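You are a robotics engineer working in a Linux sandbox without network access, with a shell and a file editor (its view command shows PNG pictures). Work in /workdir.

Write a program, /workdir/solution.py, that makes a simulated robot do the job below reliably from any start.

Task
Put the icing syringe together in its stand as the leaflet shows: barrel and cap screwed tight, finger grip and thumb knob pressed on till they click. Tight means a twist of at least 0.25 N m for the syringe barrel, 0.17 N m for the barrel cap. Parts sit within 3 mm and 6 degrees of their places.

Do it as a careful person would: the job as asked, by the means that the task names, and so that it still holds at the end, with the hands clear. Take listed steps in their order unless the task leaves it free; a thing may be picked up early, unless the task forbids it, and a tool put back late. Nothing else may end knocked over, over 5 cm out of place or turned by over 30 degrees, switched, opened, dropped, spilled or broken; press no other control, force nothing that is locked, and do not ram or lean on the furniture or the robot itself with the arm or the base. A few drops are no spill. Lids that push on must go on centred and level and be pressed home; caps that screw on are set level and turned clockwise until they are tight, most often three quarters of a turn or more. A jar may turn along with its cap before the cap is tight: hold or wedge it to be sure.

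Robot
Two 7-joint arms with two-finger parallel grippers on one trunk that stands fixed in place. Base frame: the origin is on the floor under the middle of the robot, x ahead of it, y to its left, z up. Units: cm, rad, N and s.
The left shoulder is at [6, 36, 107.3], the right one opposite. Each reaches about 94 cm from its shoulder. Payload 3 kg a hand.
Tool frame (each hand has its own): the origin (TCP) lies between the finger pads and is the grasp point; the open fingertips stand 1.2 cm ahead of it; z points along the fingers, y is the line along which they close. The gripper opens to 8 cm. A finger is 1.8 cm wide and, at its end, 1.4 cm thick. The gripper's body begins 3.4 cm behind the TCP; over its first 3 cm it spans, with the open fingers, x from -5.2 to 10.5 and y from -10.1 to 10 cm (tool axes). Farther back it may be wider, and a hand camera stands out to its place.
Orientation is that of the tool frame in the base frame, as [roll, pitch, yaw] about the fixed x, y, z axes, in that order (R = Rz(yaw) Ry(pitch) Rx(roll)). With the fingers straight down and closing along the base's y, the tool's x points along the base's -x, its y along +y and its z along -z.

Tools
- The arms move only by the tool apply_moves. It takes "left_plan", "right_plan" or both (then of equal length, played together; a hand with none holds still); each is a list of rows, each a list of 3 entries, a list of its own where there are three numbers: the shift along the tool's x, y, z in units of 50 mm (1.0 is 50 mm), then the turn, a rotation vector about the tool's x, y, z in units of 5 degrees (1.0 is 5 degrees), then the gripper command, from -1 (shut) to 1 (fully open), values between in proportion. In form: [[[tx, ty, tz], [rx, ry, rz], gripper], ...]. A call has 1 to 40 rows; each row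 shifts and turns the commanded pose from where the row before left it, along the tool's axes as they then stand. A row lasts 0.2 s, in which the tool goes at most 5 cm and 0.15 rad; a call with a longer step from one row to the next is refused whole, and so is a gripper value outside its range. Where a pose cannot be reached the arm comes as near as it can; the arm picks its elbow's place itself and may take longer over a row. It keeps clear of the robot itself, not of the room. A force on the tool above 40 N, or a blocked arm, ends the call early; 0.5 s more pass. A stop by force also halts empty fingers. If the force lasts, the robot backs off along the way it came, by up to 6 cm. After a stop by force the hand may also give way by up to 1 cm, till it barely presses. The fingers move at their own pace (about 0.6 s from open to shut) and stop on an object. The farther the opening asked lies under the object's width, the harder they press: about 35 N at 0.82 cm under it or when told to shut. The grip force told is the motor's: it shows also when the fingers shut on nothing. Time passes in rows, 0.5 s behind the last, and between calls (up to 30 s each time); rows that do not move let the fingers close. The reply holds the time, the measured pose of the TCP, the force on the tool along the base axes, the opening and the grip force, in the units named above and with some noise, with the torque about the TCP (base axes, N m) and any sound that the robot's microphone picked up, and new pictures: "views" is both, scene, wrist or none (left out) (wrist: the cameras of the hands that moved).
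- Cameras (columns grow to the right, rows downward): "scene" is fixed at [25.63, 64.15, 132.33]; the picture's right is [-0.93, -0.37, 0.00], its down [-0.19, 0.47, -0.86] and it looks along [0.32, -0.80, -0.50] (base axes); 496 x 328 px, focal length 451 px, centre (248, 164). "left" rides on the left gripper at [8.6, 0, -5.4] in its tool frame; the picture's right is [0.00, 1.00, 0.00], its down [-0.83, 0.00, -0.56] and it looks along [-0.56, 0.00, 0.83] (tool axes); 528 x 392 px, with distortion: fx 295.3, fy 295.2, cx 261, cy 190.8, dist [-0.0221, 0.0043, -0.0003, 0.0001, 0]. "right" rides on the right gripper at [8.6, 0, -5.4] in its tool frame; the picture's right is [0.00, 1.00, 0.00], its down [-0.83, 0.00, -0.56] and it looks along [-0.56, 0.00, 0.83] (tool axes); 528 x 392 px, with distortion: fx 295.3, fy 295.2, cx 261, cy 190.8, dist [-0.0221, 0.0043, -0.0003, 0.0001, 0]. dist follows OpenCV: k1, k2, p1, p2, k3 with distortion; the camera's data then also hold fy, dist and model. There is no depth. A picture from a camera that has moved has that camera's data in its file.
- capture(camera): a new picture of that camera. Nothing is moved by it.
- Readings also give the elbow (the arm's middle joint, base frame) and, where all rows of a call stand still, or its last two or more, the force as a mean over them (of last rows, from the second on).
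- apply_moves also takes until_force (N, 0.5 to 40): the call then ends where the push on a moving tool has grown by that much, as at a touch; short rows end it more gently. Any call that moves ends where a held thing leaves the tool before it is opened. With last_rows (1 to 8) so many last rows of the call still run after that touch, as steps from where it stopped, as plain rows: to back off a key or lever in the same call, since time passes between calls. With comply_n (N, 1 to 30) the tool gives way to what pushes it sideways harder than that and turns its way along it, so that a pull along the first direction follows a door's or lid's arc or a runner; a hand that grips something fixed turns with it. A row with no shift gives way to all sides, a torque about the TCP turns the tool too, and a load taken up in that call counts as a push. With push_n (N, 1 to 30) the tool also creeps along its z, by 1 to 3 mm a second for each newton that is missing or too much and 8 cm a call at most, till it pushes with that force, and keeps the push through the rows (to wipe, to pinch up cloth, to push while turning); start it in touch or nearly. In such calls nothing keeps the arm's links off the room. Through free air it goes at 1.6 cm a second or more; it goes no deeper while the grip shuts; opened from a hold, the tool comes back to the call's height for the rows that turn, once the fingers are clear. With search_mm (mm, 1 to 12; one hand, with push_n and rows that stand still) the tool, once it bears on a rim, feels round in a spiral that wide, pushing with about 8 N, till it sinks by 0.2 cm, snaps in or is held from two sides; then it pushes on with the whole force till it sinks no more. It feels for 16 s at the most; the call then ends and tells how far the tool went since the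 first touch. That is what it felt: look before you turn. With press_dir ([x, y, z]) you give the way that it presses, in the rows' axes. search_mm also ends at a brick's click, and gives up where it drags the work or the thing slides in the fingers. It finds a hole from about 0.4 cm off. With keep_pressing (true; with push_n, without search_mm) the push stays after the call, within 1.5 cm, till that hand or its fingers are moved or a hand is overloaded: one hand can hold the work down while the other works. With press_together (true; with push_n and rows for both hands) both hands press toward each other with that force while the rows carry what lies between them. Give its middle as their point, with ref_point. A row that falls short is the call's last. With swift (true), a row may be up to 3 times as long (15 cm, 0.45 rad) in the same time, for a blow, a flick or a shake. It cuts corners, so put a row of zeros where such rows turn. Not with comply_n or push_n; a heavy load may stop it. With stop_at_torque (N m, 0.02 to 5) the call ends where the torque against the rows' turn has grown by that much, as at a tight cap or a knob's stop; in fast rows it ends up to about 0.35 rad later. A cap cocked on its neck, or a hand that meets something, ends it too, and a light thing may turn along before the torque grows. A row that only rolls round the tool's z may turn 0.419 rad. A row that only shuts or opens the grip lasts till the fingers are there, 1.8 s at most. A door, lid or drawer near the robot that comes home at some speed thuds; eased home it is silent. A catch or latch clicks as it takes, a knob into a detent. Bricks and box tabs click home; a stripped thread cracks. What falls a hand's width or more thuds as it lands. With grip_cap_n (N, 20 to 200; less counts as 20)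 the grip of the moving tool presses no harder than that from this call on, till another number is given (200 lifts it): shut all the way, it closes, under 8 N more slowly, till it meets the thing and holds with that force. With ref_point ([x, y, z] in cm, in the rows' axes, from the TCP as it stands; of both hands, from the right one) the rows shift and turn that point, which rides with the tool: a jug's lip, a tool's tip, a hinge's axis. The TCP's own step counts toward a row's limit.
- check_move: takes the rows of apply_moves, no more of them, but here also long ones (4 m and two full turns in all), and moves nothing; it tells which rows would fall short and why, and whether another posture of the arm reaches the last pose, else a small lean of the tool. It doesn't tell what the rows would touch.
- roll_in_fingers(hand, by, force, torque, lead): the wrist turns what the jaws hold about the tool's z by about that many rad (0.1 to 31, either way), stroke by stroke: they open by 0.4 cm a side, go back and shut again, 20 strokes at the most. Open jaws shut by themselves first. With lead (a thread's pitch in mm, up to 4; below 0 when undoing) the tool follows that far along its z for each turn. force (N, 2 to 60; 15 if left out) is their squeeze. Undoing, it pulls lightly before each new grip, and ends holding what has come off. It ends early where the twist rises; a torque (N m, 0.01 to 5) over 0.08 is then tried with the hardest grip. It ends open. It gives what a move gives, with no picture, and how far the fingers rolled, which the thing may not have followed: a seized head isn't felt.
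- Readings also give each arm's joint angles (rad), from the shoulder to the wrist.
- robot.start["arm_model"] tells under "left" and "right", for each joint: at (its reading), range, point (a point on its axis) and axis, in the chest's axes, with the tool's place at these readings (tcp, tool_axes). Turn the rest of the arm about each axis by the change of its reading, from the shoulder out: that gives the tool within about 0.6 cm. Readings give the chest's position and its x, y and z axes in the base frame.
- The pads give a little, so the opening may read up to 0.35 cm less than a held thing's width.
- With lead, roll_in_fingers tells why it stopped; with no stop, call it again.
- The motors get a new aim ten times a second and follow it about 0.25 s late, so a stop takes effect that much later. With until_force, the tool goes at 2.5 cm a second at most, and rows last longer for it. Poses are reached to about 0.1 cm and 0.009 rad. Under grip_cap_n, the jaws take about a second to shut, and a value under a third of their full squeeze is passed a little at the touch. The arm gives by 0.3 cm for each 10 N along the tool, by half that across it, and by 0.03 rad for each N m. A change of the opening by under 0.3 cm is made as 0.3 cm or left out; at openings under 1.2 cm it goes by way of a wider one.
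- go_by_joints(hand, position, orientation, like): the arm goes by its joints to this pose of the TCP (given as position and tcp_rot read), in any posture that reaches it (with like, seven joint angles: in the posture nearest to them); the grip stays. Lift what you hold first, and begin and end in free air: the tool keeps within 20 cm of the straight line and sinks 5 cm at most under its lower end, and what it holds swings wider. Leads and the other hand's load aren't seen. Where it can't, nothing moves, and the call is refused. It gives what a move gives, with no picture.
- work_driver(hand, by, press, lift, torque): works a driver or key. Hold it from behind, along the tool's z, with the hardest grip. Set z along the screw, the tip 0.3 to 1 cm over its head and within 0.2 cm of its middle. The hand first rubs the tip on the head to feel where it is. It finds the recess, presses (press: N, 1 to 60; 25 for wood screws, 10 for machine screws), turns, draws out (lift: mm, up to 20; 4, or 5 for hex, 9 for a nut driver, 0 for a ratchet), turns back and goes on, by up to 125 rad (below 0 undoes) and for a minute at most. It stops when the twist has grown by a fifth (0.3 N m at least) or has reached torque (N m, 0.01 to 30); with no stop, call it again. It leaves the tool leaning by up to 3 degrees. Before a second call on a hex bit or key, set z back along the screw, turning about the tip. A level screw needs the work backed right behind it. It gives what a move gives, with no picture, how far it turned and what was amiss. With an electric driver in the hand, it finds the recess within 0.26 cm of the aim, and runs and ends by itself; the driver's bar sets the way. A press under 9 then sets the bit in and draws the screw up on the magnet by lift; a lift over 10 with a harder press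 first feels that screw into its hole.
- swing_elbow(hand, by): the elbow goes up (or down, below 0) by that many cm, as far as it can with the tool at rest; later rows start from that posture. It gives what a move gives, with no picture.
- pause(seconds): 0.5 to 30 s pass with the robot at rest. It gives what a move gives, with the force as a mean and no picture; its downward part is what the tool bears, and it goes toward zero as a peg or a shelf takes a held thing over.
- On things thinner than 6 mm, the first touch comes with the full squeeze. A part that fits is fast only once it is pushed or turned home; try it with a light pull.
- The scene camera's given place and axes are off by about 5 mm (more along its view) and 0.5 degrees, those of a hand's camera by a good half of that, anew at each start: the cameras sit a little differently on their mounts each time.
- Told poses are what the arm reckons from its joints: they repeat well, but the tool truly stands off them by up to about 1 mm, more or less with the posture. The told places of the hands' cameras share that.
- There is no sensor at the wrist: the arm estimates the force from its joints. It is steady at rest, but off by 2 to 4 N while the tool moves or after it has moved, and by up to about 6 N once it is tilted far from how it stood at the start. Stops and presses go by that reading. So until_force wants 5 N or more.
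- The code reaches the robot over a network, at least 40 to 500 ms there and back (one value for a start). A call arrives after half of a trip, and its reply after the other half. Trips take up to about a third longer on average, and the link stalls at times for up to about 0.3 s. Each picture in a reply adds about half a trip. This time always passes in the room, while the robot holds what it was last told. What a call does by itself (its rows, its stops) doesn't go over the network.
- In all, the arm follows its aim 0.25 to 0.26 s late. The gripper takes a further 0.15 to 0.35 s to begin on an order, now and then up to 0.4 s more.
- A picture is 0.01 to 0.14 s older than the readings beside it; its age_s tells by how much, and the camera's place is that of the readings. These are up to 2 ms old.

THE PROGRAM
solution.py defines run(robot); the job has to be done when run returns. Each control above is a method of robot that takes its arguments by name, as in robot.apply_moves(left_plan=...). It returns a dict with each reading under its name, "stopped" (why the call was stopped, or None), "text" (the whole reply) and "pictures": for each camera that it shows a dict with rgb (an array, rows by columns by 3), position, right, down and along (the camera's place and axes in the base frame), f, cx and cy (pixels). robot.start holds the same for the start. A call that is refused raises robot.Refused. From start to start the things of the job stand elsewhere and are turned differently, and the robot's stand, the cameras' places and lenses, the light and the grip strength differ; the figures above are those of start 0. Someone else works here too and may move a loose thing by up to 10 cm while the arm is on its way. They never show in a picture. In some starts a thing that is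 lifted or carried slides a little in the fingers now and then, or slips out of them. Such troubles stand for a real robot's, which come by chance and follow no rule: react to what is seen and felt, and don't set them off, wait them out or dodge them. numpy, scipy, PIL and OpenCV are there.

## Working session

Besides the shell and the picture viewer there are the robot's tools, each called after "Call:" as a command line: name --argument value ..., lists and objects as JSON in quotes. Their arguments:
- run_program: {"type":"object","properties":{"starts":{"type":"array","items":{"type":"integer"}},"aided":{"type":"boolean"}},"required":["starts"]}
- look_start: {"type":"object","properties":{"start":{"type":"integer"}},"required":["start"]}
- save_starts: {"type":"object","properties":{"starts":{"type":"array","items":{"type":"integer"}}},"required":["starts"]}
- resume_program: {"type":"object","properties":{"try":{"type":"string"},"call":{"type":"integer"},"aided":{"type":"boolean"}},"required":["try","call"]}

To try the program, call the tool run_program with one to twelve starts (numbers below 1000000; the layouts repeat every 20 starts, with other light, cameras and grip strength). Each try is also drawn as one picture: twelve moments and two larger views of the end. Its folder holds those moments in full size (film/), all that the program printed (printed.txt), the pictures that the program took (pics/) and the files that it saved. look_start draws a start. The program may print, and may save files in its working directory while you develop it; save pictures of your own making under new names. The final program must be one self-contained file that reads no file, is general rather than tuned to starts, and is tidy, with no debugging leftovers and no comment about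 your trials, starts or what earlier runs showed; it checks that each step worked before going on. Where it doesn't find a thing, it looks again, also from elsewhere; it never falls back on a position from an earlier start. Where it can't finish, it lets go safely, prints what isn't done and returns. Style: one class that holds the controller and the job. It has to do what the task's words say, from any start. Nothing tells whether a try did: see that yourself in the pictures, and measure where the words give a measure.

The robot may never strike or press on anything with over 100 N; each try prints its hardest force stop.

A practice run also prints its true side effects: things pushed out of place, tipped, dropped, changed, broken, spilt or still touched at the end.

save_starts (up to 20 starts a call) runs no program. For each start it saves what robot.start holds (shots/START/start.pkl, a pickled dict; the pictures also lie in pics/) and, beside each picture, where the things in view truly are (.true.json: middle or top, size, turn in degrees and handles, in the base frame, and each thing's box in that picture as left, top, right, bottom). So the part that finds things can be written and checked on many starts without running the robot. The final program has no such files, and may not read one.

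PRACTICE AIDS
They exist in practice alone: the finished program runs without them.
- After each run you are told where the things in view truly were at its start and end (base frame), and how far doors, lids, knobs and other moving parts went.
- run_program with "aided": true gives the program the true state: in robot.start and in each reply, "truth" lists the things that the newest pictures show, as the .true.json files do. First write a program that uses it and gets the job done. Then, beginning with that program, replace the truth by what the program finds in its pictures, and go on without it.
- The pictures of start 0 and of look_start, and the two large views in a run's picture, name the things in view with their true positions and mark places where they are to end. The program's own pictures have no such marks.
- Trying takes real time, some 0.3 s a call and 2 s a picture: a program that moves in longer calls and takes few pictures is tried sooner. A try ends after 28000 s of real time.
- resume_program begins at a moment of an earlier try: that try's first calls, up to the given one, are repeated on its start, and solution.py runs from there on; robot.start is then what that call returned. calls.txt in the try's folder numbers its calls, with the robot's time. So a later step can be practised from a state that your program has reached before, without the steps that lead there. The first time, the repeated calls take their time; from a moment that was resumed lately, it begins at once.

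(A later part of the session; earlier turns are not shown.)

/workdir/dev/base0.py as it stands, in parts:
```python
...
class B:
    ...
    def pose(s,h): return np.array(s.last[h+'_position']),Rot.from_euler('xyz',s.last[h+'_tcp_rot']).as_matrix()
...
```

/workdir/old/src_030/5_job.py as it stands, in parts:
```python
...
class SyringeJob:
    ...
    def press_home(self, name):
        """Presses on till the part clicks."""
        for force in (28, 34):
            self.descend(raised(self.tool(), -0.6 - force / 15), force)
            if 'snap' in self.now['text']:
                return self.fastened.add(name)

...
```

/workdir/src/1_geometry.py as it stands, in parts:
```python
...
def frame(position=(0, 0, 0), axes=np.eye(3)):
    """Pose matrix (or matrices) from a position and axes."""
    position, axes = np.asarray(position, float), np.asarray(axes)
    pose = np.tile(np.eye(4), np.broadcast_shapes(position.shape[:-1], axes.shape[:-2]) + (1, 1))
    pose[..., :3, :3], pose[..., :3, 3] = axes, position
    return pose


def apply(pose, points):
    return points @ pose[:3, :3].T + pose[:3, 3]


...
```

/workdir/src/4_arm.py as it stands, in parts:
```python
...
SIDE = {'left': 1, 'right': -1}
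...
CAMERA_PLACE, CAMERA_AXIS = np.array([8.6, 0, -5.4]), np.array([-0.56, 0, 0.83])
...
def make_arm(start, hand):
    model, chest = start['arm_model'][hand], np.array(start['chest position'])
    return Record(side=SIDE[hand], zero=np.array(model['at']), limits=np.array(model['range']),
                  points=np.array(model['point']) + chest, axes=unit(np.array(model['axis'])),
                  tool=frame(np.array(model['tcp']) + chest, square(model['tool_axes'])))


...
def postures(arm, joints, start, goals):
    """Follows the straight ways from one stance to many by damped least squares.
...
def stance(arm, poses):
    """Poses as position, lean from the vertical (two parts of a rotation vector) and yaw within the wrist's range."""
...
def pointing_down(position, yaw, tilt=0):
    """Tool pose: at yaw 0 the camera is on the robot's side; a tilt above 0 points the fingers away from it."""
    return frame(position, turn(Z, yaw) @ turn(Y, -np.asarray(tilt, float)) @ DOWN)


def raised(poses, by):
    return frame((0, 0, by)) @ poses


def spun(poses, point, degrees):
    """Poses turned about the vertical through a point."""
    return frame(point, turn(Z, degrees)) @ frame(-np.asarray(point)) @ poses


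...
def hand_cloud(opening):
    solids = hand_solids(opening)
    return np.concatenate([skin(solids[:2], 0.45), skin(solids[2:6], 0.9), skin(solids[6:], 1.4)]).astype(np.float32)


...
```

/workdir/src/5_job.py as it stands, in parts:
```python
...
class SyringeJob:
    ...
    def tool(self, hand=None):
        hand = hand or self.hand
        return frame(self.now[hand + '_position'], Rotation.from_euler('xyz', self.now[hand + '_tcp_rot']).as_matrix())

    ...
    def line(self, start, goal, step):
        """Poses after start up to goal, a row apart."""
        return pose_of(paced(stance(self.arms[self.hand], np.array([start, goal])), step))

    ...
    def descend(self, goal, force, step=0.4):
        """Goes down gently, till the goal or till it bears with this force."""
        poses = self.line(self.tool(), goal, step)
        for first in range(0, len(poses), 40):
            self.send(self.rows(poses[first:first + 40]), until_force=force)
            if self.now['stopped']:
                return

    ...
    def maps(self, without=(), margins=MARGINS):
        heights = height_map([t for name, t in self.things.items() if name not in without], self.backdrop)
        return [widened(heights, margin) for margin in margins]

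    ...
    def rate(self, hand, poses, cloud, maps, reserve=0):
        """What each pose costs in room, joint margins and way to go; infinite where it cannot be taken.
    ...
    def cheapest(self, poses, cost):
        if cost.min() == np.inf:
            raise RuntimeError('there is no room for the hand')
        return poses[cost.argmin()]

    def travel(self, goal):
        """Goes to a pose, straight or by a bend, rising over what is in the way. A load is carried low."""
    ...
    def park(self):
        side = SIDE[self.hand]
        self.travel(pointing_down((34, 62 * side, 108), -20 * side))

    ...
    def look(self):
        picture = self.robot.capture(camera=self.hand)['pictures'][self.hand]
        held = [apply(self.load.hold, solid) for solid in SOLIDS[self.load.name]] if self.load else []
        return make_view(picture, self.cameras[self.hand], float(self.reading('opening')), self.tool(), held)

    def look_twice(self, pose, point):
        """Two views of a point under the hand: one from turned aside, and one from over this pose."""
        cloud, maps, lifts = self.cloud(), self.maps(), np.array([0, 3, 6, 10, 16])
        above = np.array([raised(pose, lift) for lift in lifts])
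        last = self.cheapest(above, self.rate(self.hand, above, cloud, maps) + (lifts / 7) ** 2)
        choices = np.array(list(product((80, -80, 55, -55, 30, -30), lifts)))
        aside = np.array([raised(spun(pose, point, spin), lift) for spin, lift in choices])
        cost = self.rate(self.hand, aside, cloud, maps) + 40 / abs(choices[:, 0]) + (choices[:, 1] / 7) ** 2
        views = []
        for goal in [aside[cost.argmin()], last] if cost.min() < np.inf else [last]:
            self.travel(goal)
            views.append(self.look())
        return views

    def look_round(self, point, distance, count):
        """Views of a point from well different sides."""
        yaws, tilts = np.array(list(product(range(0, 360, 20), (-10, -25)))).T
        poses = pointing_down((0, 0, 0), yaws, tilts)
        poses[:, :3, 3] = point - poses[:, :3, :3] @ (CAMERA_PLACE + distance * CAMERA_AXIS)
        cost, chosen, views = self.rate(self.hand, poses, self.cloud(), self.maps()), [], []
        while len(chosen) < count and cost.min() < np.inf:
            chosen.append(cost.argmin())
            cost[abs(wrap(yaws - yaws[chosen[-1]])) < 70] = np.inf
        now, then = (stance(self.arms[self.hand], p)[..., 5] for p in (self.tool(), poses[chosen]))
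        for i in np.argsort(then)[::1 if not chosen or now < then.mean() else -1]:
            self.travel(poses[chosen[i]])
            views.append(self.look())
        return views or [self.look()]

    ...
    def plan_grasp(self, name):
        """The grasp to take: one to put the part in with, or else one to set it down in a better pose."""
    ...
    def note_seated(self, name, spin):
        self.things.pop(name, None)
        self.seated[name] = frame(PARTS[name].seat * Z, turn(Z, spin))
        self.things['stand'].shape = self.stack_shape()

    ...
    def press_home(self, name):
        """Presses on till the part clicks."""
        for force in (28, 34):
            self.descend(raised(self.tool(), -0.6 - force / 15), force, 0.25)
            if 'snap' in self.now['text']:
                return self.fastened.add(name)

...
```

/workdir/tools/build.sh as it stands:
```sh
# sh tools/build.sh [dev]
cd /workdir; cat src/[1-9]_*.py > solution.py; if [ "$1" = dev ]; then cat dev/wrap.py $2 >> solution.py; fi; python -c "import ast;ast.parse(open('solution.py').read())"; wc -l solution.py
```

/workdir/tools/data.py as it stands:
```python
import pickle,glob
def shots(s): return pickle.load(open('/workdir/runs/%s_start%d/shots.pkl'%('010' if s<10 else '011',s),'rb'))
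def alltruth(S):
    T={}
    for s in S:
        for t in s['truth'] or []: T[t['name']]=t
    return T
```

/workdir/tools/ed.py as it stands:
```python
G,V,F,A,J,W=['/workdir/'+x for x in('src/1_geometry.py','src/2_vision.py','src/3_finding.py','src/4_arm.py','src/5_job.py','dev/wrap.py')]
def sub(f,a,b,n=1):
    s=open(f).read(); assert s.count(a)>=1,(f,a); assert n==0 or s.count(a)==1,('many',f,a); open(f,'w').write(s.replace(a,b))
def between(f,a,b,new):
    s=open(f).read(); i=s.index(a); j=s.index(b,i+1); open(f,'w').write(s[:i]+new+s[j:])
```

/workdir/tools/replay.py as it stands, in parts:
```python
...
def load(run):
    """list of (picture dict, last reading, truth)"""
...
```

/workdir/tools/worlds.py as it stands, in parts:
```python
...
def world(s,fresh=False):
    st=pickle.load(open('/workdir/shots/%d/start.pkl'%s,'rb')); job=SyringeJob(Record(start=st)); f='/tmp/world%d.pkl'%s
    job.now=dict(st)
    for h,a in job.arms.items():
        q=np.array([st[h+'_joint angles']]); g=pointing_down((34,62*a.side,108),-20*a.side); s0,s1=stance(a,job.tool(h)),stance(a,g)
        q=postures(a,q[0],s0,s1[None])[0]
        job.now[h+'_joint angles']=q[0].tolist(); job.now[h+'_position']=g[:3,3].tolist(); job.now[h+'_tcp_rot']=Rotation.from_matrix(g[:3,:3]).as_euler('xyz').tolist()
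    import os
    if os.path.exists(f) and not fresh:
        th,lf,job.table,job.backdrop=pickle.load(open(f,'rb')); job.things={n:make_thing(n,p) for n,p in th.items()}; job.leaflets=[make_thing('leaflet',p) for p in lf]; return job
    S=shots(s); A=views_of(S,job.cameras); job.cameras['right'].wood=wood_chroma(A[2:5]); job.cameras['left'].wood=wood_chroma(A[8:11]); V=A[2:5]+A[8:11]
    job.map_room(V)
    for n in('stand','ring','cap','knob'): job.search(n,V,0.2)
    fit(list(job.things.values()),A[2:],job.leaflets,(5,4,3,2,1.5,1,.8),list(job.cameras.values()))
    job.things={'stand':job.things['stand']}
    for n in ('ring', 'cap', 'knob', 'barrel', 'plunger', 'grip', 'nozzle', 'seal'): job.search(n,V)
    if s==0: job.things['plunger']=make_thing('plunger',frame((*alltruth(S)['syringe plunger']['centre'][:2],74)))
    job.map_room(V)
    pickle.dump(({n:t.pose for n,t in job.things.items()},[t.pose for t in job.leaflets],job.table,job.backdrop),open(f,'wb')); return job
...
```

View /workdir/runs/032_start55/film.png

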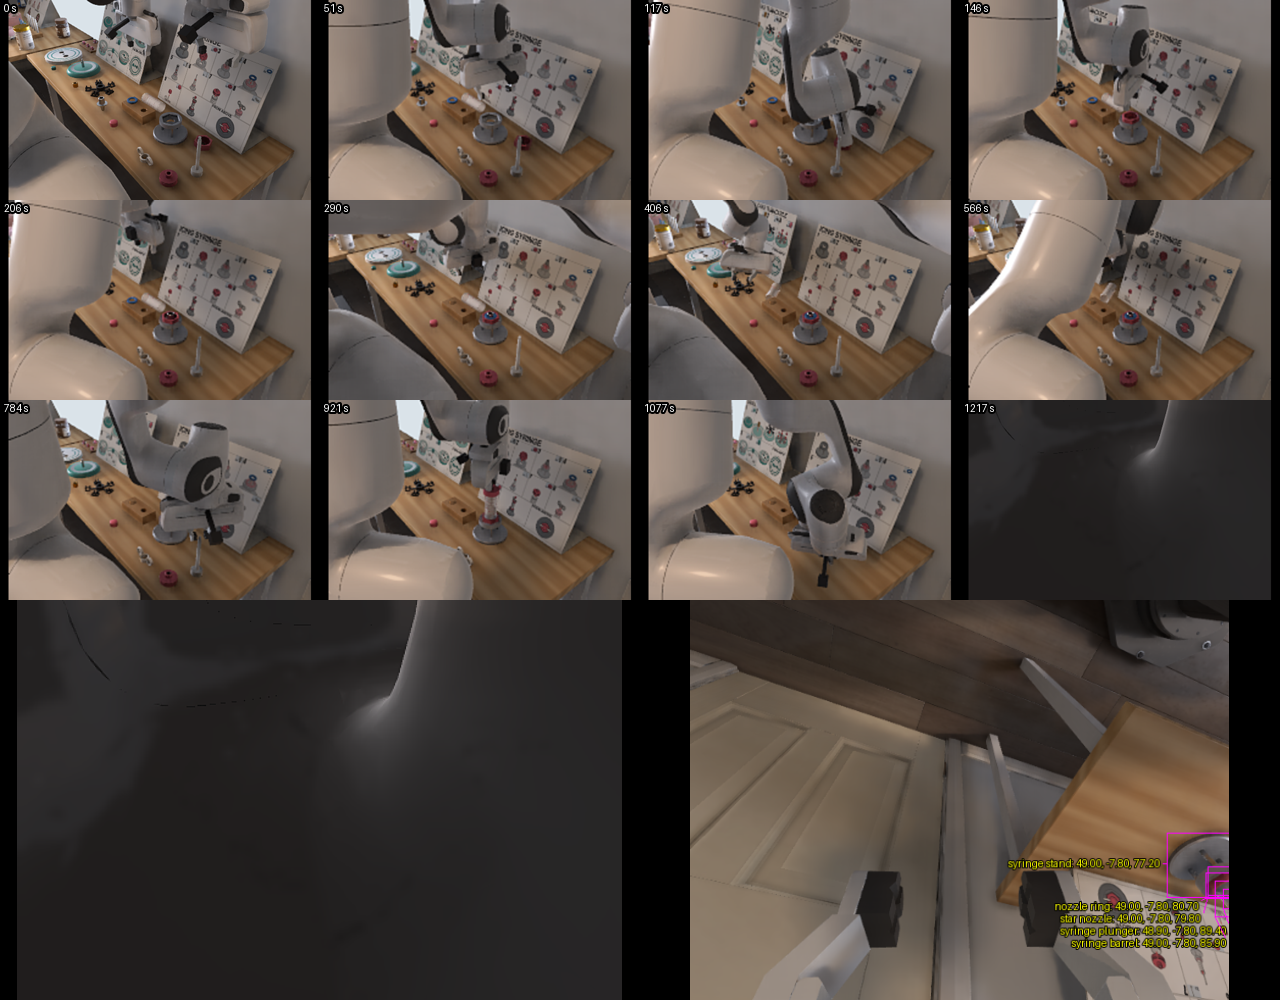

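```bash
cd /workdir && cat tools/rp.py; python tools/rp.py 032_start55 right 334 341; grep -n -B8 -A12 "no room" runs/032_start55/log.txt | grep -v picture | cut -c1-170 | sed -n 1,75p; tail -8 runs/032_start55/log.txt | cut -c1-170; python tools/rp.py 032_start50 right 604 608
```

```text
import pickle,numpy as np,sys
f=open('/workdir/runs/%s/replies.pkl'%sys.argv[1],'rb'); R=[]
while True:
    try: R.append(pickle.load(f))
    except EOFError: break
h=sys.argv[2]
for i in range(int(sys.argv[3]),int(sys.argv[4])+1):
    r=R[i]
    if isinstance(r,dict) and 'left_position' in r:
        print(i,r['time'],r[h+'_position'],np.round(r[h+'_tcp_rot'],2).tolist(),'q',np.round(r[h+'_joint angles'],2).tolist(),'F',r[h+'_wrist_force'],'M',r[h+'_wrist_torque'],r[h+'_opening'],[l[:250] for l in r['text'].split('\n') if not l.startswith(('left_','right_','time','chest')) and l.strip()][:3] if len(sys.argv)>5 else '')
334 624.0 [39.36, 21.45, 87.1] [3.14, -1.44, 0.0] q [1.45, 0.74, -0.15, 1.85, -1.65, 1.25, -0.55] F [-2.1, 2.4, -5.7] M [-0.05, -0.56, -0.38] 3.81 
336 626.2 [39.58, 21.64, 83.26] [3.11, -1.44, 0.03] q [1.44, 0.83, -0.14, 1.79, -1.66, 1.25, -0.52] F [-4.4, -2.8, 16.9] M [-0.16, -0.42, -0.34] 3.81 
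337 627.4 [39.6, 21.65, 83.21] [3.12, -1.45, 0.02] q [1.44, 0.84, -0.14, 1.79, -1.66, 1.26, -0.51] F [-6.4, -6.0, 35.5] M [-0.23, -0.67, -0.38] 3.83 
338 628.5 [39.56, 21.61, 82.35] [3.12, -1.44, 0.02] q [1.44, 0.86, -0.14, 1.78, -1.65, 1.25, -0.51] F [-2.9, -1.9, 37.1] M [-0.09, -0.53, -0.46] 3.83 
339 629.7 [39.56, 21.62, 82.07] [3.12, -1.44, 0.02] q [1.44, 0.86, -0.14, 1.78, -1.65, 1.25, -0.5] F [-0.8, 1.7, -4.0] M [-0.13, -0.55, -0.44] 3.81 
340 631.0 [39.56, 21.62, 82.07] [3.12, -1.44, 0.02] q [1.44, 0.86, -0.14, 1.78, -1.65, 1.25, -0.5] F [-1.3, 1.8, -4.9] M [-0.13, -0.49, -0.43] 5.12 
341 632.5 [39.61, 21.62, 88.05] [3.11, -1.44, 0.03] q [1.44, 0.72, -0.15, 1.85, -1.65, 1.25, -0.57] F [-2.1, 2.2, -7.1] M [-0.13, -0.86, -0.24] 5.12 
318- search False stand at [48.99, -8.01, 85.21] tilt 0.1 yaw 84.9 m 0.48 sh 1.00 | true [49.0, -7.9, 77.2] t0 y-94 (1.1s)
319- track True stand at [48.99, -8.01, 85.21] tilt 0.1 yaw 84.9 m 0.48 sh 1.00 | true [49.0, -7.9, 77.2] t0 y-94 (1.2s)
320- is_home True [0.0, 0.04, -0.04] plunger at [48.99, -7.98, 89.39] tilt 0.2 yaw 4.7 m 0.45 sh 0.62 | true [49.0, -7.9, 89.4] t0 y4
321- is_home True [0.0, 0.04, -0.04] plunger at [48.99, -7.98, 89.39] tilt 0.2 yaw 4.7 m 0.45 sh 0.62 | true [49.0, -7.9, 89.4] t0 y4
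322-mounted plunger ([49.0, -7.9, 89.4], 0, [82.7, 96.2])
323-> mount cap t817 cpu151 #451 right
324- > pick cap t817 cpu151 #451 right
325-  plan right kind 0 slant 15 op 3.2 cost 1.4 rest 0 (0.3s)
326:  !! cheapest RuntimeError('there is no room for the hand')
327-> draw_back t817 cpu151 #451 right
328-> mount cap t822 cpu151 #452 right
329- > pick cap t822 cpu151 #452 right
330-  plan right kind 0 slant 15 op 3.2 cost 1.5 rest 0 (0.2s)
331:  !! cheapest RuntimeError('there is no room for the hand')
332-> draw_back t822 cpu151 #452 right
333-> mount cap t824 cpu151 #453 right
334- > pick cap t824 cpu151 #453 right
335-  plan right kind 0 slant 15 op 3.2 cost 2.4 rest 0 (0.2s)
336:  !! cheapest RuntimeError('there is no room for the hand')
337-> draw_back t824 cpu152 #453 right
338-> mount cap t825 cpu152 #454 right
339- > pick cap t825 cpu152 #454 right
340-  plan right kind 0 slant 15 op 3.2 cost 1.7 rest 0 (0.2s)
341:  !! cheapest RuntimeError('there is no room for the hand')
342-> draw_back t825 cpu152 #454 right
343-> mount cap t826 cpu152 #455 right
344- > pick cap t826 cpu152 #455 right
345-  plan right kind 0 slant 15 op 3.2 cost 1.5 rest 0 (0.2s)
346:  !! cheapest RuntimeError('there is no room for the hand')
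347-> draw_back t826 cpu152 #455 right
348-> mount cap t827 cpu152 #456 right
349- > pick cap t827 cpu152 #456 right
350-  plan right kind 0 slant 15 op 3.2 cost 2.0 rest 0 (0.3s)
351:  !! cheapest RuntimeError('there is no room for the hand')
352-> draw_back t827 cpu152 #456 right
353-> mount cap t828 cpu152 #457 right
354- > pick cap t828 cpu152 #457 right
355-  plan right kind 0 slant 15 op 3.2 cost 1.6 rest 0 (0.2s)
356:  !! cheapest RuntimeError('there is no room for the hand')
357-> draw_back t828 cpu153 #457 right
358-> mount cap t830 cpu153 #458 right
359- > pick cap t830 cpu153 #458 right
360-  plan right kind 0 slant 15 op 3.2 cost 2.2 rest 0 (0.3s)
361:  !! cheapest RuntimeError('there is no room for the hand')
362-> draw_back t830 cpu153 #458 right
363-> mount cap t831 cpu153 #459 right
364- > pick cap t831 cpu153 #459 right
365-  plan right kind 0 slant 15 op 3.2 cost 1.3 rest 0 (0.2s)
366:  !! cheapest RuntimeError('there is no room for the hand')
367-> draw_back t831 cpu153 #459 right
368-> mount cap t832 cpu153 #460 right
369- > pick cap t832 cpu153 #460 right
370-  plan right kind 0 slant 15 op 3.2 cost 1.5 rest 0 (0.2s)
371:  !! cheapest RuntimeError('there is no room for the hand')
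372-> draw_back t832 cpu153 #460 right
373-> mount cap t833 cpu153 #461 right
374- > pick cap t833 cpu153 #461 right
375-  plan right kind 0 slant 15 op 3.2 cost 2.6 rest 0 (0.3s)
378-  track True cap at [36.0, -23.09, 75.34] tilt 0.0 yaw 2.2 m 0.57 sh 1.00 | true [36.0, -23.0, 75.4] t0 y-101 (0.1s)
379-  #469 t845 {'until_force': 7} [36.2, -22.94, 77.31] F [-0.1, 0.1, -0.4] op 3.19 0.0  
380-  #470 t846 {'grip_cap_n': 200} [36.19, -22.95, 77.32] F [-0.1, 0.0, -0.3] op 1.88 34.7  
381-  #471 t848 {} [36.18, -22.92, 80.26] F [1.1, -1.3, -2.1] op 0.0 27.5 stopped in row 3 (right hand): the held thing left the tool; the commanded pose is now the measu
382-  !! send RuntimeError('the cap slipped out of the fingers')
383-> draw_back t848 cpu154 #471 right
  #688 t1202 {'until_force': 28} [49.14, -7.78, 96.62] F [-0.3, 1.5, -2.7] op 2.71 34.3 stopped in row 8 (right hand): touch ['heard: snap']
> confirm knob t1206 cpu184 #690 right
 #693 picture 132
 #696 picture 133
 track True stand at [49.0, -7.89, 85.6] tilt 0.3 yaw 81.2 m 0.58 sh 1.00 | true [49.0, -7.8, 77.2] t0 y-99 (0.2s)
 is_home True [-0.1, -0.02, 0.06] knob at [48.93, -7.9, 96.16] tilt 0.8 yaw 39.2 m 0.64 sh 1.00 | true [48.9, -7.8, 96.1] t0 y-27
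mounted knob ([48.9, -7.8, 96.1], 0, [95.2, 97.0])
END t1217 cpu184 pics 133
604 874.9 [59.72, 2.24, 96.8] [-3.14, 0.0, -2.77] q [0.31, 0.46, 0.35, 1.73, -0.18, 0.98, 0.36] F [-0.9, -0.3, 1.1] M [0.08, -0.23, 0.04] 2.71 
605 877.5 [59.91, 2.32, 95.84] [-3.14, 0.01, -2.77] q [0.32, 0.47, 0.34, 1.74, -0.2, 0.94, 0.37] F [-2.0, -3.0, 26.0] M [-0.08, -0.3, 0.14] 2.76 
606 879.3 [59.95, 2.36, 95.83] [-3.14, 0.01, -2.77] q [0.32, 0.48, 0.34, 1.74, -0.2, 0.95, 0.37] F [-0.1, 0.0, 0.8] M [0.17, -0.09, 0.25] 3.96 
607 880.6 [59.81, 2.14, 101.3] [3.14, -0.0, -2.77] q [0.31, 0.41, 0.36, 1.68, -0.16, 1.08, 0.34] F [1.0, -1.2, 0.0] M [0.29, -0.1, 0.19] 3.96 
608 882.6 [59.76, 2.27, 108.08] [3.14, -0.0, -2.77] q [0.31, 0.36, 0.36, 1.58, -0.13, 1.23, 0.33] F [0.6, -0.2, 1.5] M [-0.1, -0.06, 0.27] 3.96 
```

```bash
cd /workdir && cat > /tmp/t1.py <<'E'
import sys; sys.path[:0]=['/workdir/tools']
from worlds import *
job=world(15)
f=open('/workdir/runs/032_start55/replies.pkl','rb'); R=[]
while True:
    try: R.append(pickle.load(f))
    except EOFError: break
job.now=R[451]; job.hand='right'
for n in ('ring','nozzle','seal','barrel','plunger'): job.things.pop(n,None); job.note_seated(n,0)
g=job.plan_grasp('cap'); print(g.hand,g.slant,g.cost,g.rest)
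P=job.things['cap'].pose@g.approach; arm=job.arms[g.hand]
ps=np.array([raised(P,l) for l in (0,3,5,8,11,14,18,24)])
j,m,l=postures(arm,job.now[g.hand+'_joint angles'],stance(arm,job.tool(g.hand)),stance(arm,ps))
print(np.round(np.minimum(j-arm.limits[:,0],arm.limits[:,1]-j),2),np.round(m,4)); print(job.rate(g.hand,ps,hand_cloud(g.opening),job.maps()))
print(np.round(P,2), arm.limits)
E
python /tmp/t1.py; python tools/rp.py 032_start55 right 461 470
```

```text
461 833.3 [48.91, -7.96, 108.06] [3.14, -0.0, -1.95] q [0.31, -0.11, 0.26, 2.17, 0.04, 1.08, -0.64] F [0.3, 0.6, -2.8] M [-0.11, -0.17, -0.18] 3.19 
463 837.2 [36.19, -23.14, 88.19] [3.14, -0.26, 2.88] q [0.14, -0.17, 0.23, 2.8, 0.28, 0.74, 0.39] F [0.8, 0.0, -0.7] M [-0.04, 0.11, 0.08] 3.19 
466 840.3 [36.21, -22.9, 88.14] [-3.14, -0.27, -2.43] q [0.2, -0.15, 0.25, 2.77, -0.05, 0.77, -0.23] F [0.4, -0.4, -1.1] M [-0.07, -0.09, -0.08] 3.19 
468 842.4 [36.18, -22.97, 79.73] [3.14, -0.25, -2.44] q [0.18, 0.14, 0.22, 2.77, -0.22, 0.49, -0.09] F [0.5, -0.3, 0.2] M [-0.07, -0.05, -0.18] 3.19 
469 844.6 [36.2, -22.94, 77.31] [3.14, -0.26, -2.44] q [0.2, 0.24, 0.18, 2.74, -0.3, 0.43, -0.03] F [-0.1, 0.1, -0.4] M [-0.1, -0.11, 0.01] 3.19 
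470 846.1 [36.19, -22.95, 77.32] [3.14, -0.26, -2.44] q [0.2, 0.24, 0.18, 2.74, -0.3, 0.43, -0.03] F [-0.1, 0.0, -0.3] M [-0.1, -0.11, 0.03] 1.88 Traceback (most recent call last):
  File "/tmp/t1.py", line 10, in <module>
    g=job.plan_grasp('cap'); print(g.hand,g.slant,g.cost,g.rest)
  File "<string>", line 1294, in plan_grasp
  File "<string>", line 1212, in grasps
  File "<string>", line 921, in rate
  File "<string>", line 837, in tool
KeyError: 'left_position'
```

```bash
cd /workdir && python - <<'E'
import pickle
f=open('/workdir/runs/032_start55/replies.pkl','rb'); R=[]
while True:
    try: R.append(pickle.load(f))
    except EOFError: break
print(R[451].keys()); print(R[449].keys())
E
sed -i 's/job.now=R\[451\]/job.now=R[452]/' /tmp/t1.py; python /tmp/t1.py
```

```text
dict_keys(['stopped', 'text', 'taken', 'truth', 'pictures'])
dict_keys(['stopped', 'text', 'every row is in reach', 'truth', 'pictures'])
right 15.0 1.0772201595963968 0
[[2.28 1.42 2.83 0.41 0.41 0.64 1.06]
 [2.22 1.54 2.84 0.32 0.68 0.6  1.39]
 [2.   1.64 2.66 0.24 0.97 0.6  1.73]
 [1.68 1.61 2.29 0.03 1.85 0.52 2.55]
 [2.36 1.44 2.85 0.   2.32 0.67 2.79]
 [2.49 1.28 2.75 0.   2.44 0.83 2.69]
 [2.55 1.1  2.72 0.   2.52 1.03 2.63]
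 [2.59 0.92 2.73 0.03 2.59 1.28 2.58]] [0.     0.     0.     0.0006 0.1166 0.1389 0.0923 0.    ]
[4.00902117 2.32555302 3.24718195        inf        inf        inf
        inf        inf]
[[ -0.74  -0.64   0.2   35.79]
 [ -0.62   0.77   0.17 -23.21]
 [ -0.26  -0.    -0.97  77.17]
 [  0.     0.     0.     1.  ]] [[-2.86234  2.86234]
 [-1.72788  1.72788]
 [-2.86234  2.86234]
 [ 0.10472  3.03687]
 [-2.86234  2.86234]
 [-0.57596  3.12414]
 [-3.64774  2.07694]]
```

```bash
cd /workdir && python - <<'E'
import cv2,numpy as np
ims=[cv2.resize(cv2.imread(f'runs/032_start{s}/film.png'),None,fx=.6,fy=.6,interpolation=cv2.INTER_AREA) for s in (46,47,50)]
cv2.imwrite('/tmp/m.png',np.hstack(ims))
E
```

```text
(no output)
```

View /tmp/m.png

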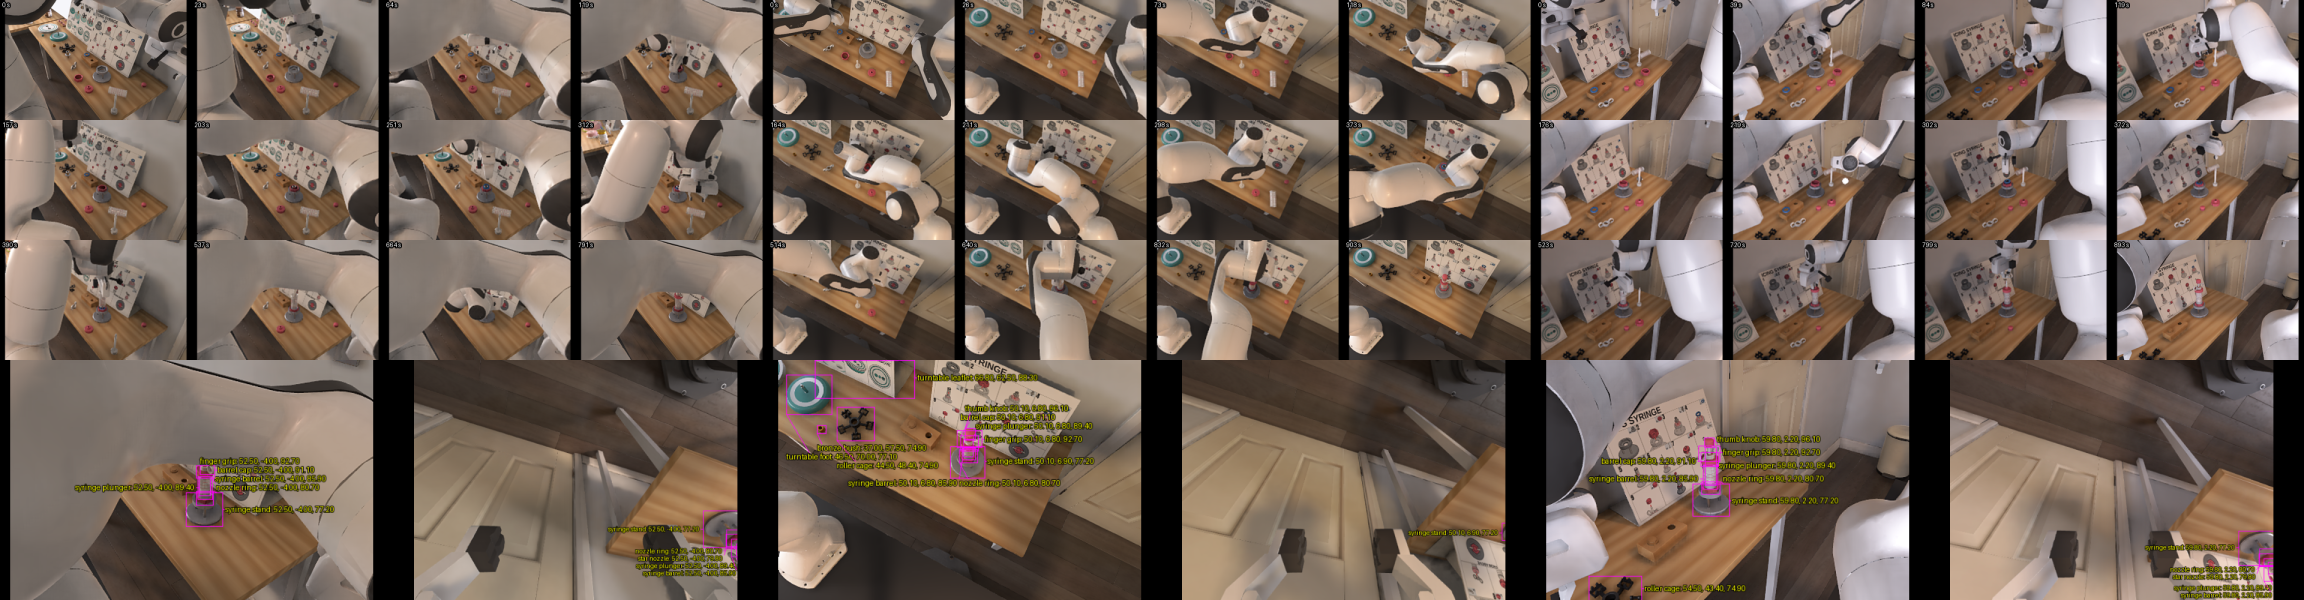

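```bash
cd /workdir && python - <<'E'
exec(open('/workdir/tools/ed.py').read())
sub(J,"pointing_down((34, 62 * side, 108), -20 * side)","pointing_down((34, 59 * side, 108), -55 * side, 15)")
between(J,"    def look_twice(self, pose, point):","    def look_round(",'''    def look_twice(self, pose, point):
        """Two views of a point under the hand: one from turned aside, if there is room, and one from over this pose."""
        cloud, maps, views = self.cloud(), self.maps(), []
        for choices in ((80, -80, 55, -55, 30, -30), (0,)):
            spins, lifts = np.array(list(product(choices, (0, 3, 6, 10, 16, -3, -5)))).T
            poses = frame(np.outer(lifts, Z)) @ spun(pose, point, spins)
            cost = self.rate(self.hand, poses, cloud, maps) - abs(spins) / 60 + (lifts / 7) ** 2 + 6 * (lifts < 0)
            if cost.min() < np.inf or not spins.any():
                self.travel(self.cheapest(poses, cost))
                views.append(self.look())
        return views

''')
sub(J,'''        """Goes down gently, till the goal or till it bears with this force."""
        poses = self.line(self.tool(), goal, step)''','''        """Goes down till the goal or till it bears with this force; the greater that is, the more slowly."""
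        poses = self.line(self.tool(), goal, min(step, 6 / force))''')
sub(J,"self.descend(raised(self.tool(), -0.6 - force / 15), force, 0.25)","self.descend(raised(self.tool(), -0.6 - force / 15), force)")
E
sed -i 's/pointing_down((34,62\*a.side,108),-20\*a.side)/pointing_down((34,59*a.side,108),-55*a.side,15)/' tools/worlds.py; awk 'length>120' src/*.py
python - <<'E'
import glob,pickle
exec(''.join(open(f).read() for f in sorted(glob.glob('/workdir/src/[1-9]_*.py'))))
s=pickle.load(open('/workdir/shots/0/start.pkl','rb'))
for hand in SIDE:
    arm=make_arm(s,hand); side=SIDE[hand]
    T=frame(s[hand+'_position'],Rotation.from_euler('xyz',s[hand+'_tcp_rot']).as_matrix())
    g=pointing_down((34,59*side,108),-55*side,15)
    j,m,l=postures(arm,s[hand+'_joint angles'],stance(arm,T),stance(arm,g[None]))
    print(hand,np.round(j[0],2),np.round(m,4),np.round(np.minimum(j-arm.limits[:,0],arm.limits[:,1]-j)[0],2), np.round(l[[0,7,8],0]))
    for p in ((50,0,97),(50,0,75),(60,10*side,97),(45,-15*side,97)):
        d=apply(np.linalg.inv(g),np.array(p,float))-CAMERA_PLACE; z=d@CAMERA_AXIS; print(p,261+295*d[1]/z,191+295*(d@np.array([-.83,0,-.56]))/z)
E
```

```text
left [ 0.29 -0.99 -0.94  2.57 -0.51  1.27 -1.19] [0.] [2.57 0.73 1.92 0.47 2.35 1.85 2.46] [[ 22.  61. 127.]
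 [-15.  49. 129.]
 [ 24.  53. 129.]]
(50, 0, 97) 159.02604325807926 356.1015420083561
(50, 0, 75) 178.82176469135732 258.1556660642072
(60, 10, 97) 226.45238381908646 353.18741871917166
(45, -15, 97) 114.01348321762995 365.7841320235644
right [-0.04 -0.73 -0.69  2.6  -0.2   1.15 -1.47] [0.] [2.82 0.99 2.17 0.44 2.67 1.73 2.18] [[ 23. -59. 128.]
 [-11. -41. 135.]
 [ 27. -52. 130.]]
(50, 0, 97) 362.97395674192074 356.1015420083561
(50, 0, 75) 343.1782353086427 258.1556660642072
(60, -10, 97) 295.54761618091356 353.18741871917166
(45, 15, 97) 407.98651678237 365.7841320235644
```

```bash
cd /workdir && sh tools/build.sh dev
```

```text
1784 solution.py
```

Call:
run_program --starts '[75,60,62,63,64,65]' --aided true

```text
start 75: the program ran to its end; ended at 887 s after 500 calls; force stops 0; side effects: none; picture: runs/033_start75/film.png
truly, at the start (base frame, cm): syringe stand middle [49.0, -8.0, 77.2], turned -90.0 degrees; nozzle ring middle [53.6, -18.7, 75.1], turned 175.0 degrees; star nozzle middle [37.8, 18.7, 76.8], turned -64.0 degrees; silicone seal middle [47.0, 11.9, 78.4], turned -87.0 degrees; syringe plunger middle [43.8, -26.0, 80.7], turned -1.0 degrees; syringe barrel middle [54.4, 9.0, 76.0], turned 94.0 degrees; barrel cap middle [36.0, -23.0, 75.4], turned -101.0 degrees; finger grip middle [35.4, -12.5, 75.3], turned 87.0 degrees; thumb knob middle [36.5, 8.1, 74.9], turned -52.0 degrees; turntable leaflet middle [66.8, 47.5, 88.3], turned -90.0 degrees; syringe leaflet middle [66.9, -8.0, 88.3], turned -90.0 degrees; nozzle holder middle [47.1, 8.3, 76.2], turned -87.0 degrees; roller cage middle [44.5, 33.4, 74.9], turned -72.0 degrees
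truly, at the end (base frame, cm): syringe stand middle [49.1, -8.1, 77.2], turned -100.0 degrees; nozzle ring middle [49.1, -8.1, 80.7], turned 138.0 degrees; star nozzle middle [49.1, -8.1, 79.8], turned -139.0 degrees; silicone seal middle [49.1, -8.1, 80.6], turned 161.0 degrees; syringe plunger middle [49.1, -8.1, 89.4], turned -20.0 degrees; syringe barrel middle [49.1, -8.1, 85.9], turned 108.0 degrees; barrel cap middle [49.1, -8.1, 91.1], turned -151.0 degrees; finger grip middle [49.1, -8.1, 92.7], turned 67.0 degrees; thumb knob middle [49.1, -8.1, 96.1], turned -57.0 degrees; centre knob middle [35.5, 65.5, 74.7], turned -90.0 degrees; turntable foot middle [46.5, 55.0, 77.1], turned -90.0 degrees; bronze bush middle [37.0, 42.5, 74.9], turned -90.0 degrees; small platter middle [45.0, 76.5, 74.9], turned -90.0 degrees; turntable leaflet middle [66.8, 47.5, 88.3], turned -90.0 degrees; roller cage middle [44.5, 33.4, 74.9], turned -72.0 degrees; turntable roller middle [60.6, 74.5, 75.9], turned -90.0 degrees

start 60: the program ran to its end; ended at 743 s after 440 calls; force stops 0; side effects: none; picture: runs/033_start60/film.png
truly, at the start (base frame, cm): syringe stand middle [62.7, -2.8, 77.2], turned -88.0 degrees; nozzle ring middle [55.6, 10.5, 75.1], turned 36.0 degrees; star nozzle middle [48.7, 2.9, 76.8], turned 87.0 degrees; silicone seal middle [65.5, 20.8, 78.4], turned -79.0 degrees; syringe plunger middle [78.5, -25.6, 80.7], turned -179.0 degrees; syringe barrel middle [63.9, -19.5, 76.0], turned 81.0 degrees; barrel cap middle [52.6, -18.3, 75.4], turned 94.0 degrees; finger grip middle [49.9, -8.6, 75.3], turned -160.0 degrees; thumb knob middle [52.9, -25.0, 74.9], turned -157.0 degrees; nozzle holder middle [66.2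, 17.3, 76.2], turned -79.0 degrees; syringe leaflet middle [81.6, 1.4, 88.3], turned -91.0 degrees; light switch rocker middle [88.5, -20.0, 124.3], turned to 7.0 degrees (shut -7.0, open 7.0); roller cage middle [59.5, 38.4, 74.9], turned -72.0 degrees
truly, at the end (base frame, cm): syringe stand middle [62.6, -2.7, 77.2], turned -100.0 degrees; nozzle ring middle [62.6, -2.7, 80.7], turned 18.0 degrees; star nozzle middle [62.6, -2.6, 79.8], turned 85.0 degrees; silicone seal middle [62.6, -2.6, 80.6], turned -108.0 degrees; syringe plunger middle [62.6, -2.7, 89.4], turned 164.0 degrees; syringe barrel middle [62.6, -2.7, 85.9], turned 92.0 degrees; barrel cap middle [62.6, -2.7, 91.1], turned -22.0 degrees; finger grip middle [62.6, -2.7, 92.7], turned -100.0 degrees; thumb knob middle [62.6, -2.7, 96.1], turned -162.0 degrees; centre knob middle [50.5, 70.5, 74.7], turned -90.0 degrees; bronze bush middle [52.0, 47.5, 74.9], turned -90.0 degrees; turntable foot middle [61.5, 60.0, 77.1], turned -90.0 degrees
truly, parts that move: light switch rocker turns from -7 (shut) to 7 (open) degrees: 7 at the start, 7 to 7 on the way, 7 at the end

start 62: the program ran to its end; ended at 664 s after 455 calls; force stops 1, the hardest at 40 N; side effects: none; picture: runs/033_start62/film.png
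truly, at the start (base frame, cm): syringe stand middle [55.0, 11.6, 77.2], turned -91.0 degrees; nozzle ring middle [47.5, -0.6, 75.1], turned -7.0 degrees; star nozzle middle [58.1, 24.8, 75.7], turned -52.0 degrees; silicone seal middle [53.6, 32.4, 78.4], turned -96.0 degrees; syringe plunger middle [45.5, 22.8, 80.7], turned 66.0 degrees; syringe barrel middle [56.7, -8.8, 76.0], turned -76.0 degrees; barrel cap middle [36.1, -1.9, 75.4], turned -42.0 degrees; finger grip middle [41.2, 31.6, 75.3], turned -13.0 degrees; thumb knob middle [48.2, -8.0, 74.9], turned -6.0 degrees; nozzle holder middle [53.2, 28.8, 76.2], turned -96.0 degrees; roller cage middle [49.5, 53.4, 74.9], turned -72.0 degrees; syringe leaflet middle [71.5, 6.9, 88.3], turned -90.0 degrees; turntable leaflet middle [71.8, 67.5, 88.3], turned -90.0 degrees; turntable foot middle [51.5, 75.0, 77.1], turned -90.0 degrees
truly, at the end (base frame, cm): syringe stand middle [55.3, 11.6, 77.2], turned -99.0 degrees; nozzle ring middle [55.3, 11.6, 80.7], turned -37.0 degrees; silicone seal middle [55.3, 11.6, 80.6], turned -167.0 degrees; syringe plunger middle [55.2, 11.7, 89.4], turned 64.0 degrees; syringe barrel middle [55.3, 11.6, 85.9], turned 92.0 degrees; barrel cap middle [55.3, 11.6, 91.1], turned 176.0 degrees; finger grip middle [55.3, 11.6, 92.7], turned -101.0 degrees; thumb knob middle [55.2, 11.7, 96.1], turned -8.0 degrees; bronze bush middle [42.0, 62.5, 74.9], turned -90.0 degrees; roller cage middle [49.5, 53.4, 74.9], turned -72.0 degrees; turntable foot middle [51.5, 75.0, 77.1], turned -90.0 degrees; centre knob middle [40.5, 85.5, 74.7], turned -90.0 degrees

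start 63: the program ran to its end; ended at 665 s after 460 calls; force stops 1, the hardest at 40 N; side effects: none; picture: runs/033_start63/film.png
truly, at the start (base frame, cm): syringe stand middle [42.0, 1.7, 77.2], turned -109.0 degrees; nozzle ring middle [44.4, 17.0, 75.1], turned 134.0 degrees; star nozzle middle [57.7, 2.8, 76.8], turned 15.0 degrees; silicone seal middle [54.6, 21.5, 78.4], turned -81.0 degrees; syringe plunger middle [37.9, -19.1, 80.7], turned 122.0 degrees; syringe barrel middle [52.8, -16.6, 76.0], turned 114.0 degrees; barrel cap middle [44.6, -12.4, 75.4], turned -81.0 degrees; finger grip middle [46.8, -28.3, 75.3], turned 143.0 degrees; thumb knob middle [67.1, -29.2, 74.9], turned 139.0 degrees; nozzle holder middle [55.2, 17.9, 76.2], turned -81.0 degrees; syringe leaflet middle [70.0, -2.7, 88.3], turned -88.0 degrees; roller cage middle [49.5, 38.4, 74.9], turned -72.0 degrees; turntable leaflet middle [71.8, 52.5, 88.3], turned -90.0 degrees
truly, at the end (base frame, cm): syringe stand middle [42.1, 1.7, 77.2], turned -112.0 degrees; nozzle ring middle [42.1, 1.7, 80.7], turned 127.0 degrees; star nozzle middle [42.1, 1.7, 79.8], turned 13.0 degrees; silicone seal middle [42.1, 1.7, 80.6], turned -91.0 degrees; syringe plunger middle [42.1, 1.7, 89.4], turned 125.0 degrees; syringe barrel middle [42.1, 1.7, 85.9], turned 66.0 degrees; barrel cap middle [42.1, 1.7, 91.1], turned 166.0 degrees; finger grip middle [42.1, 1.7, 92.7], turned -113.0 degrees; thumb knob middle [42.1, 1.7, 96.1], turned 151.0 degrees; centre knob middle [40.5, 70.5, 74.7], turned -90.0 degrees; bronze bush middle [42.0, 47.5, 74.9], turned -90.0 degrees; turntable foot middle [51.5, 60.0, 77.1], turned -90.0 degrees; roller cage middle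 [49.5, 38.4, 74.9], turned -72.0 degrees; small platter middle [50.0, 81.5, 74.9], turned -90.0 degrees; turntable leaflet middle [71.8, 52.5, 88.3], turned -90.0 degrees

start 64: the program ran to its end; ended at 694 s after 451 calls; force stops 0; side effects: none; picture: runs/033_start64/film.png
truly, at the start (base frame, cm): syringe stand middle [61.6, 9.2, 77.2], turned -90.0 degrees; nozzle ring middle [52.2, 21.2, 75.1], turned -169.0 degrees; star nozzle middle [55.3, -6.4, 76.8], turned -63.0 degrees; silicone seal middle [65.6, 28.6, 78.4], turned -89.0 degrees; syringe plunger middle [64.5, -17.8, 80.7], turned 51.0 degrees; syringe barrel middle [64.5, -4.4, 76.0], turned 75.0 degrees; barrel cap middle [51.6, 6.3, 75.4], turned -90.0 degrees; finger grip middle [52.6, -17.6, 75.3], turned -159.0 degrees; thumb knob middle [49.1, -8.6, 74.9], turned -93.0 degrees; nozzle holder middle [65.6, 25.0, 76.2], turned -89.0 degrees; syringe leaflet middle [80.0, 7.5, 88.3], turned -91.0 degrees; light switch rocker middle [88.5, -10.0, 124.3], turned to 7.0 degrees (shut -7.0, open 7.0); roller cage middle [59.5, 48.4, 74.9], turned -72.0 degrees
truly, at the end (base frame, cm): syringe stand middle [61.6, 9.1, 77.2], turned -98.0 degrees; nozzle ring middle [61.5, 9.1, 80.7], turned -158.0 degrees; star nozzle middle [61.5, 9.0, 79.8], turned -37.0 degrees; silicone seal middle [61.5, 9.0, 80.6], turned -90.0 degrees; syringe plunger middle [61.5, 9.1, 89.4], turned 45.0 degrees; syringe barrel middle [61.5, 9.1, 85.9], turned 127.0 degrees; barrel cap middle [61.5, 9.1, 91.1], turned 176.0 degrees; finger grip middle [61.5, 9.1, 92.7], turned -101.0 degrees; thumb knob middle [61.5, 9.1, 96.1], turned -94.0 degrees; bronze bush middle [52.0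, 57.5, 74.9], turned -90.0 degrees; centre knob middle [50.5, 80.5, 74.7], turned -90.0 degrees; roller cage middle [59.5, 48.4, 74.9], turned -72.0 degrees; turntable foot middle [61.5, 70.0, 77.1], turned -90.0 degrees
truly, parts that move: light switch rocker turns from -7 (shut) to 7 (open) degrees: 7 at the start, 7 to 7 on the way, 7 at the end

start 65: the program ran to its end; ended at 892 s after 622 calls; force stops 0; side effects: none; picture: runs/033_start65/film.png
truly, at the start (base frame, cm): syringe stand middle [64.0, -8.0, 77.2], turned -90.0 degrees; nozzle ring middle [50.8, 2.2, 75.1], turned -178.0 degrees; star nozzle middle [57.8, 2.5, 75.7], turned 31.0 degrees; silicone seal middle [65.5, 11.2, 78.4], turned -102.0 degrees; syringe plunger middle [67.8, -25.0, 80.7], turned -106.0 degrees; syringe barrel middle [59.3, -33.1, 76.0], turned 45.0 degrees; barrel cap middle [70.7, -17.9, 75.4], turned -92.0 degrees; finger grip middle [54.0, 12.1, 75.3], turned 10.0 degrees; thumb knob middle [50.9, -29.6, 74.9], turned -63.0 degrees; nozzle holder middle [64.8, 7.7, 76.2], turned -102.0 degrees
truly, at the end (base frame, cm): syringe stand middle [64.0, -7.8, 77.2], turned -99.0 degrees; nozzle ring middle [64.0, -7.8, 80.7], turned -159.0 degrees; star nozzle middle [64.0, -7.8, 79.8], turned 54.0 degrees; silicone seal middle [64.0, -7.8, 80.6], turned -113.0 degrees; syringe plunger middle [64.0, -7.9, 89.4], turned -116.0 degrees; syringe barrel middle [64.0, -7.8, 85.9], turned 53.0 degrees; barrel cap middle [64.0, -7.8, 91.1], turned -5.0 degrees; finger grip middle [64.0, -7.8, 92.7], turned 79.0 degrees; thumb knob middle [64.0, -7.9, 96.1], turned -55.0 degrees; centre knob middle [50.5, 65.5, 74.7], turned -90.0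 degrees; bronze bush middle [52.0, 42.5, 74.9], turned -90.0 degrees; turntable foot middle [61.5, 55.0, 77.1], turned -90.0 degrees
truly, parts that move: light switch rocker turns from -7 (shut) to 7 (open) degrees: 7 at the start, 7 to 7 on the way, 7 at the end
```

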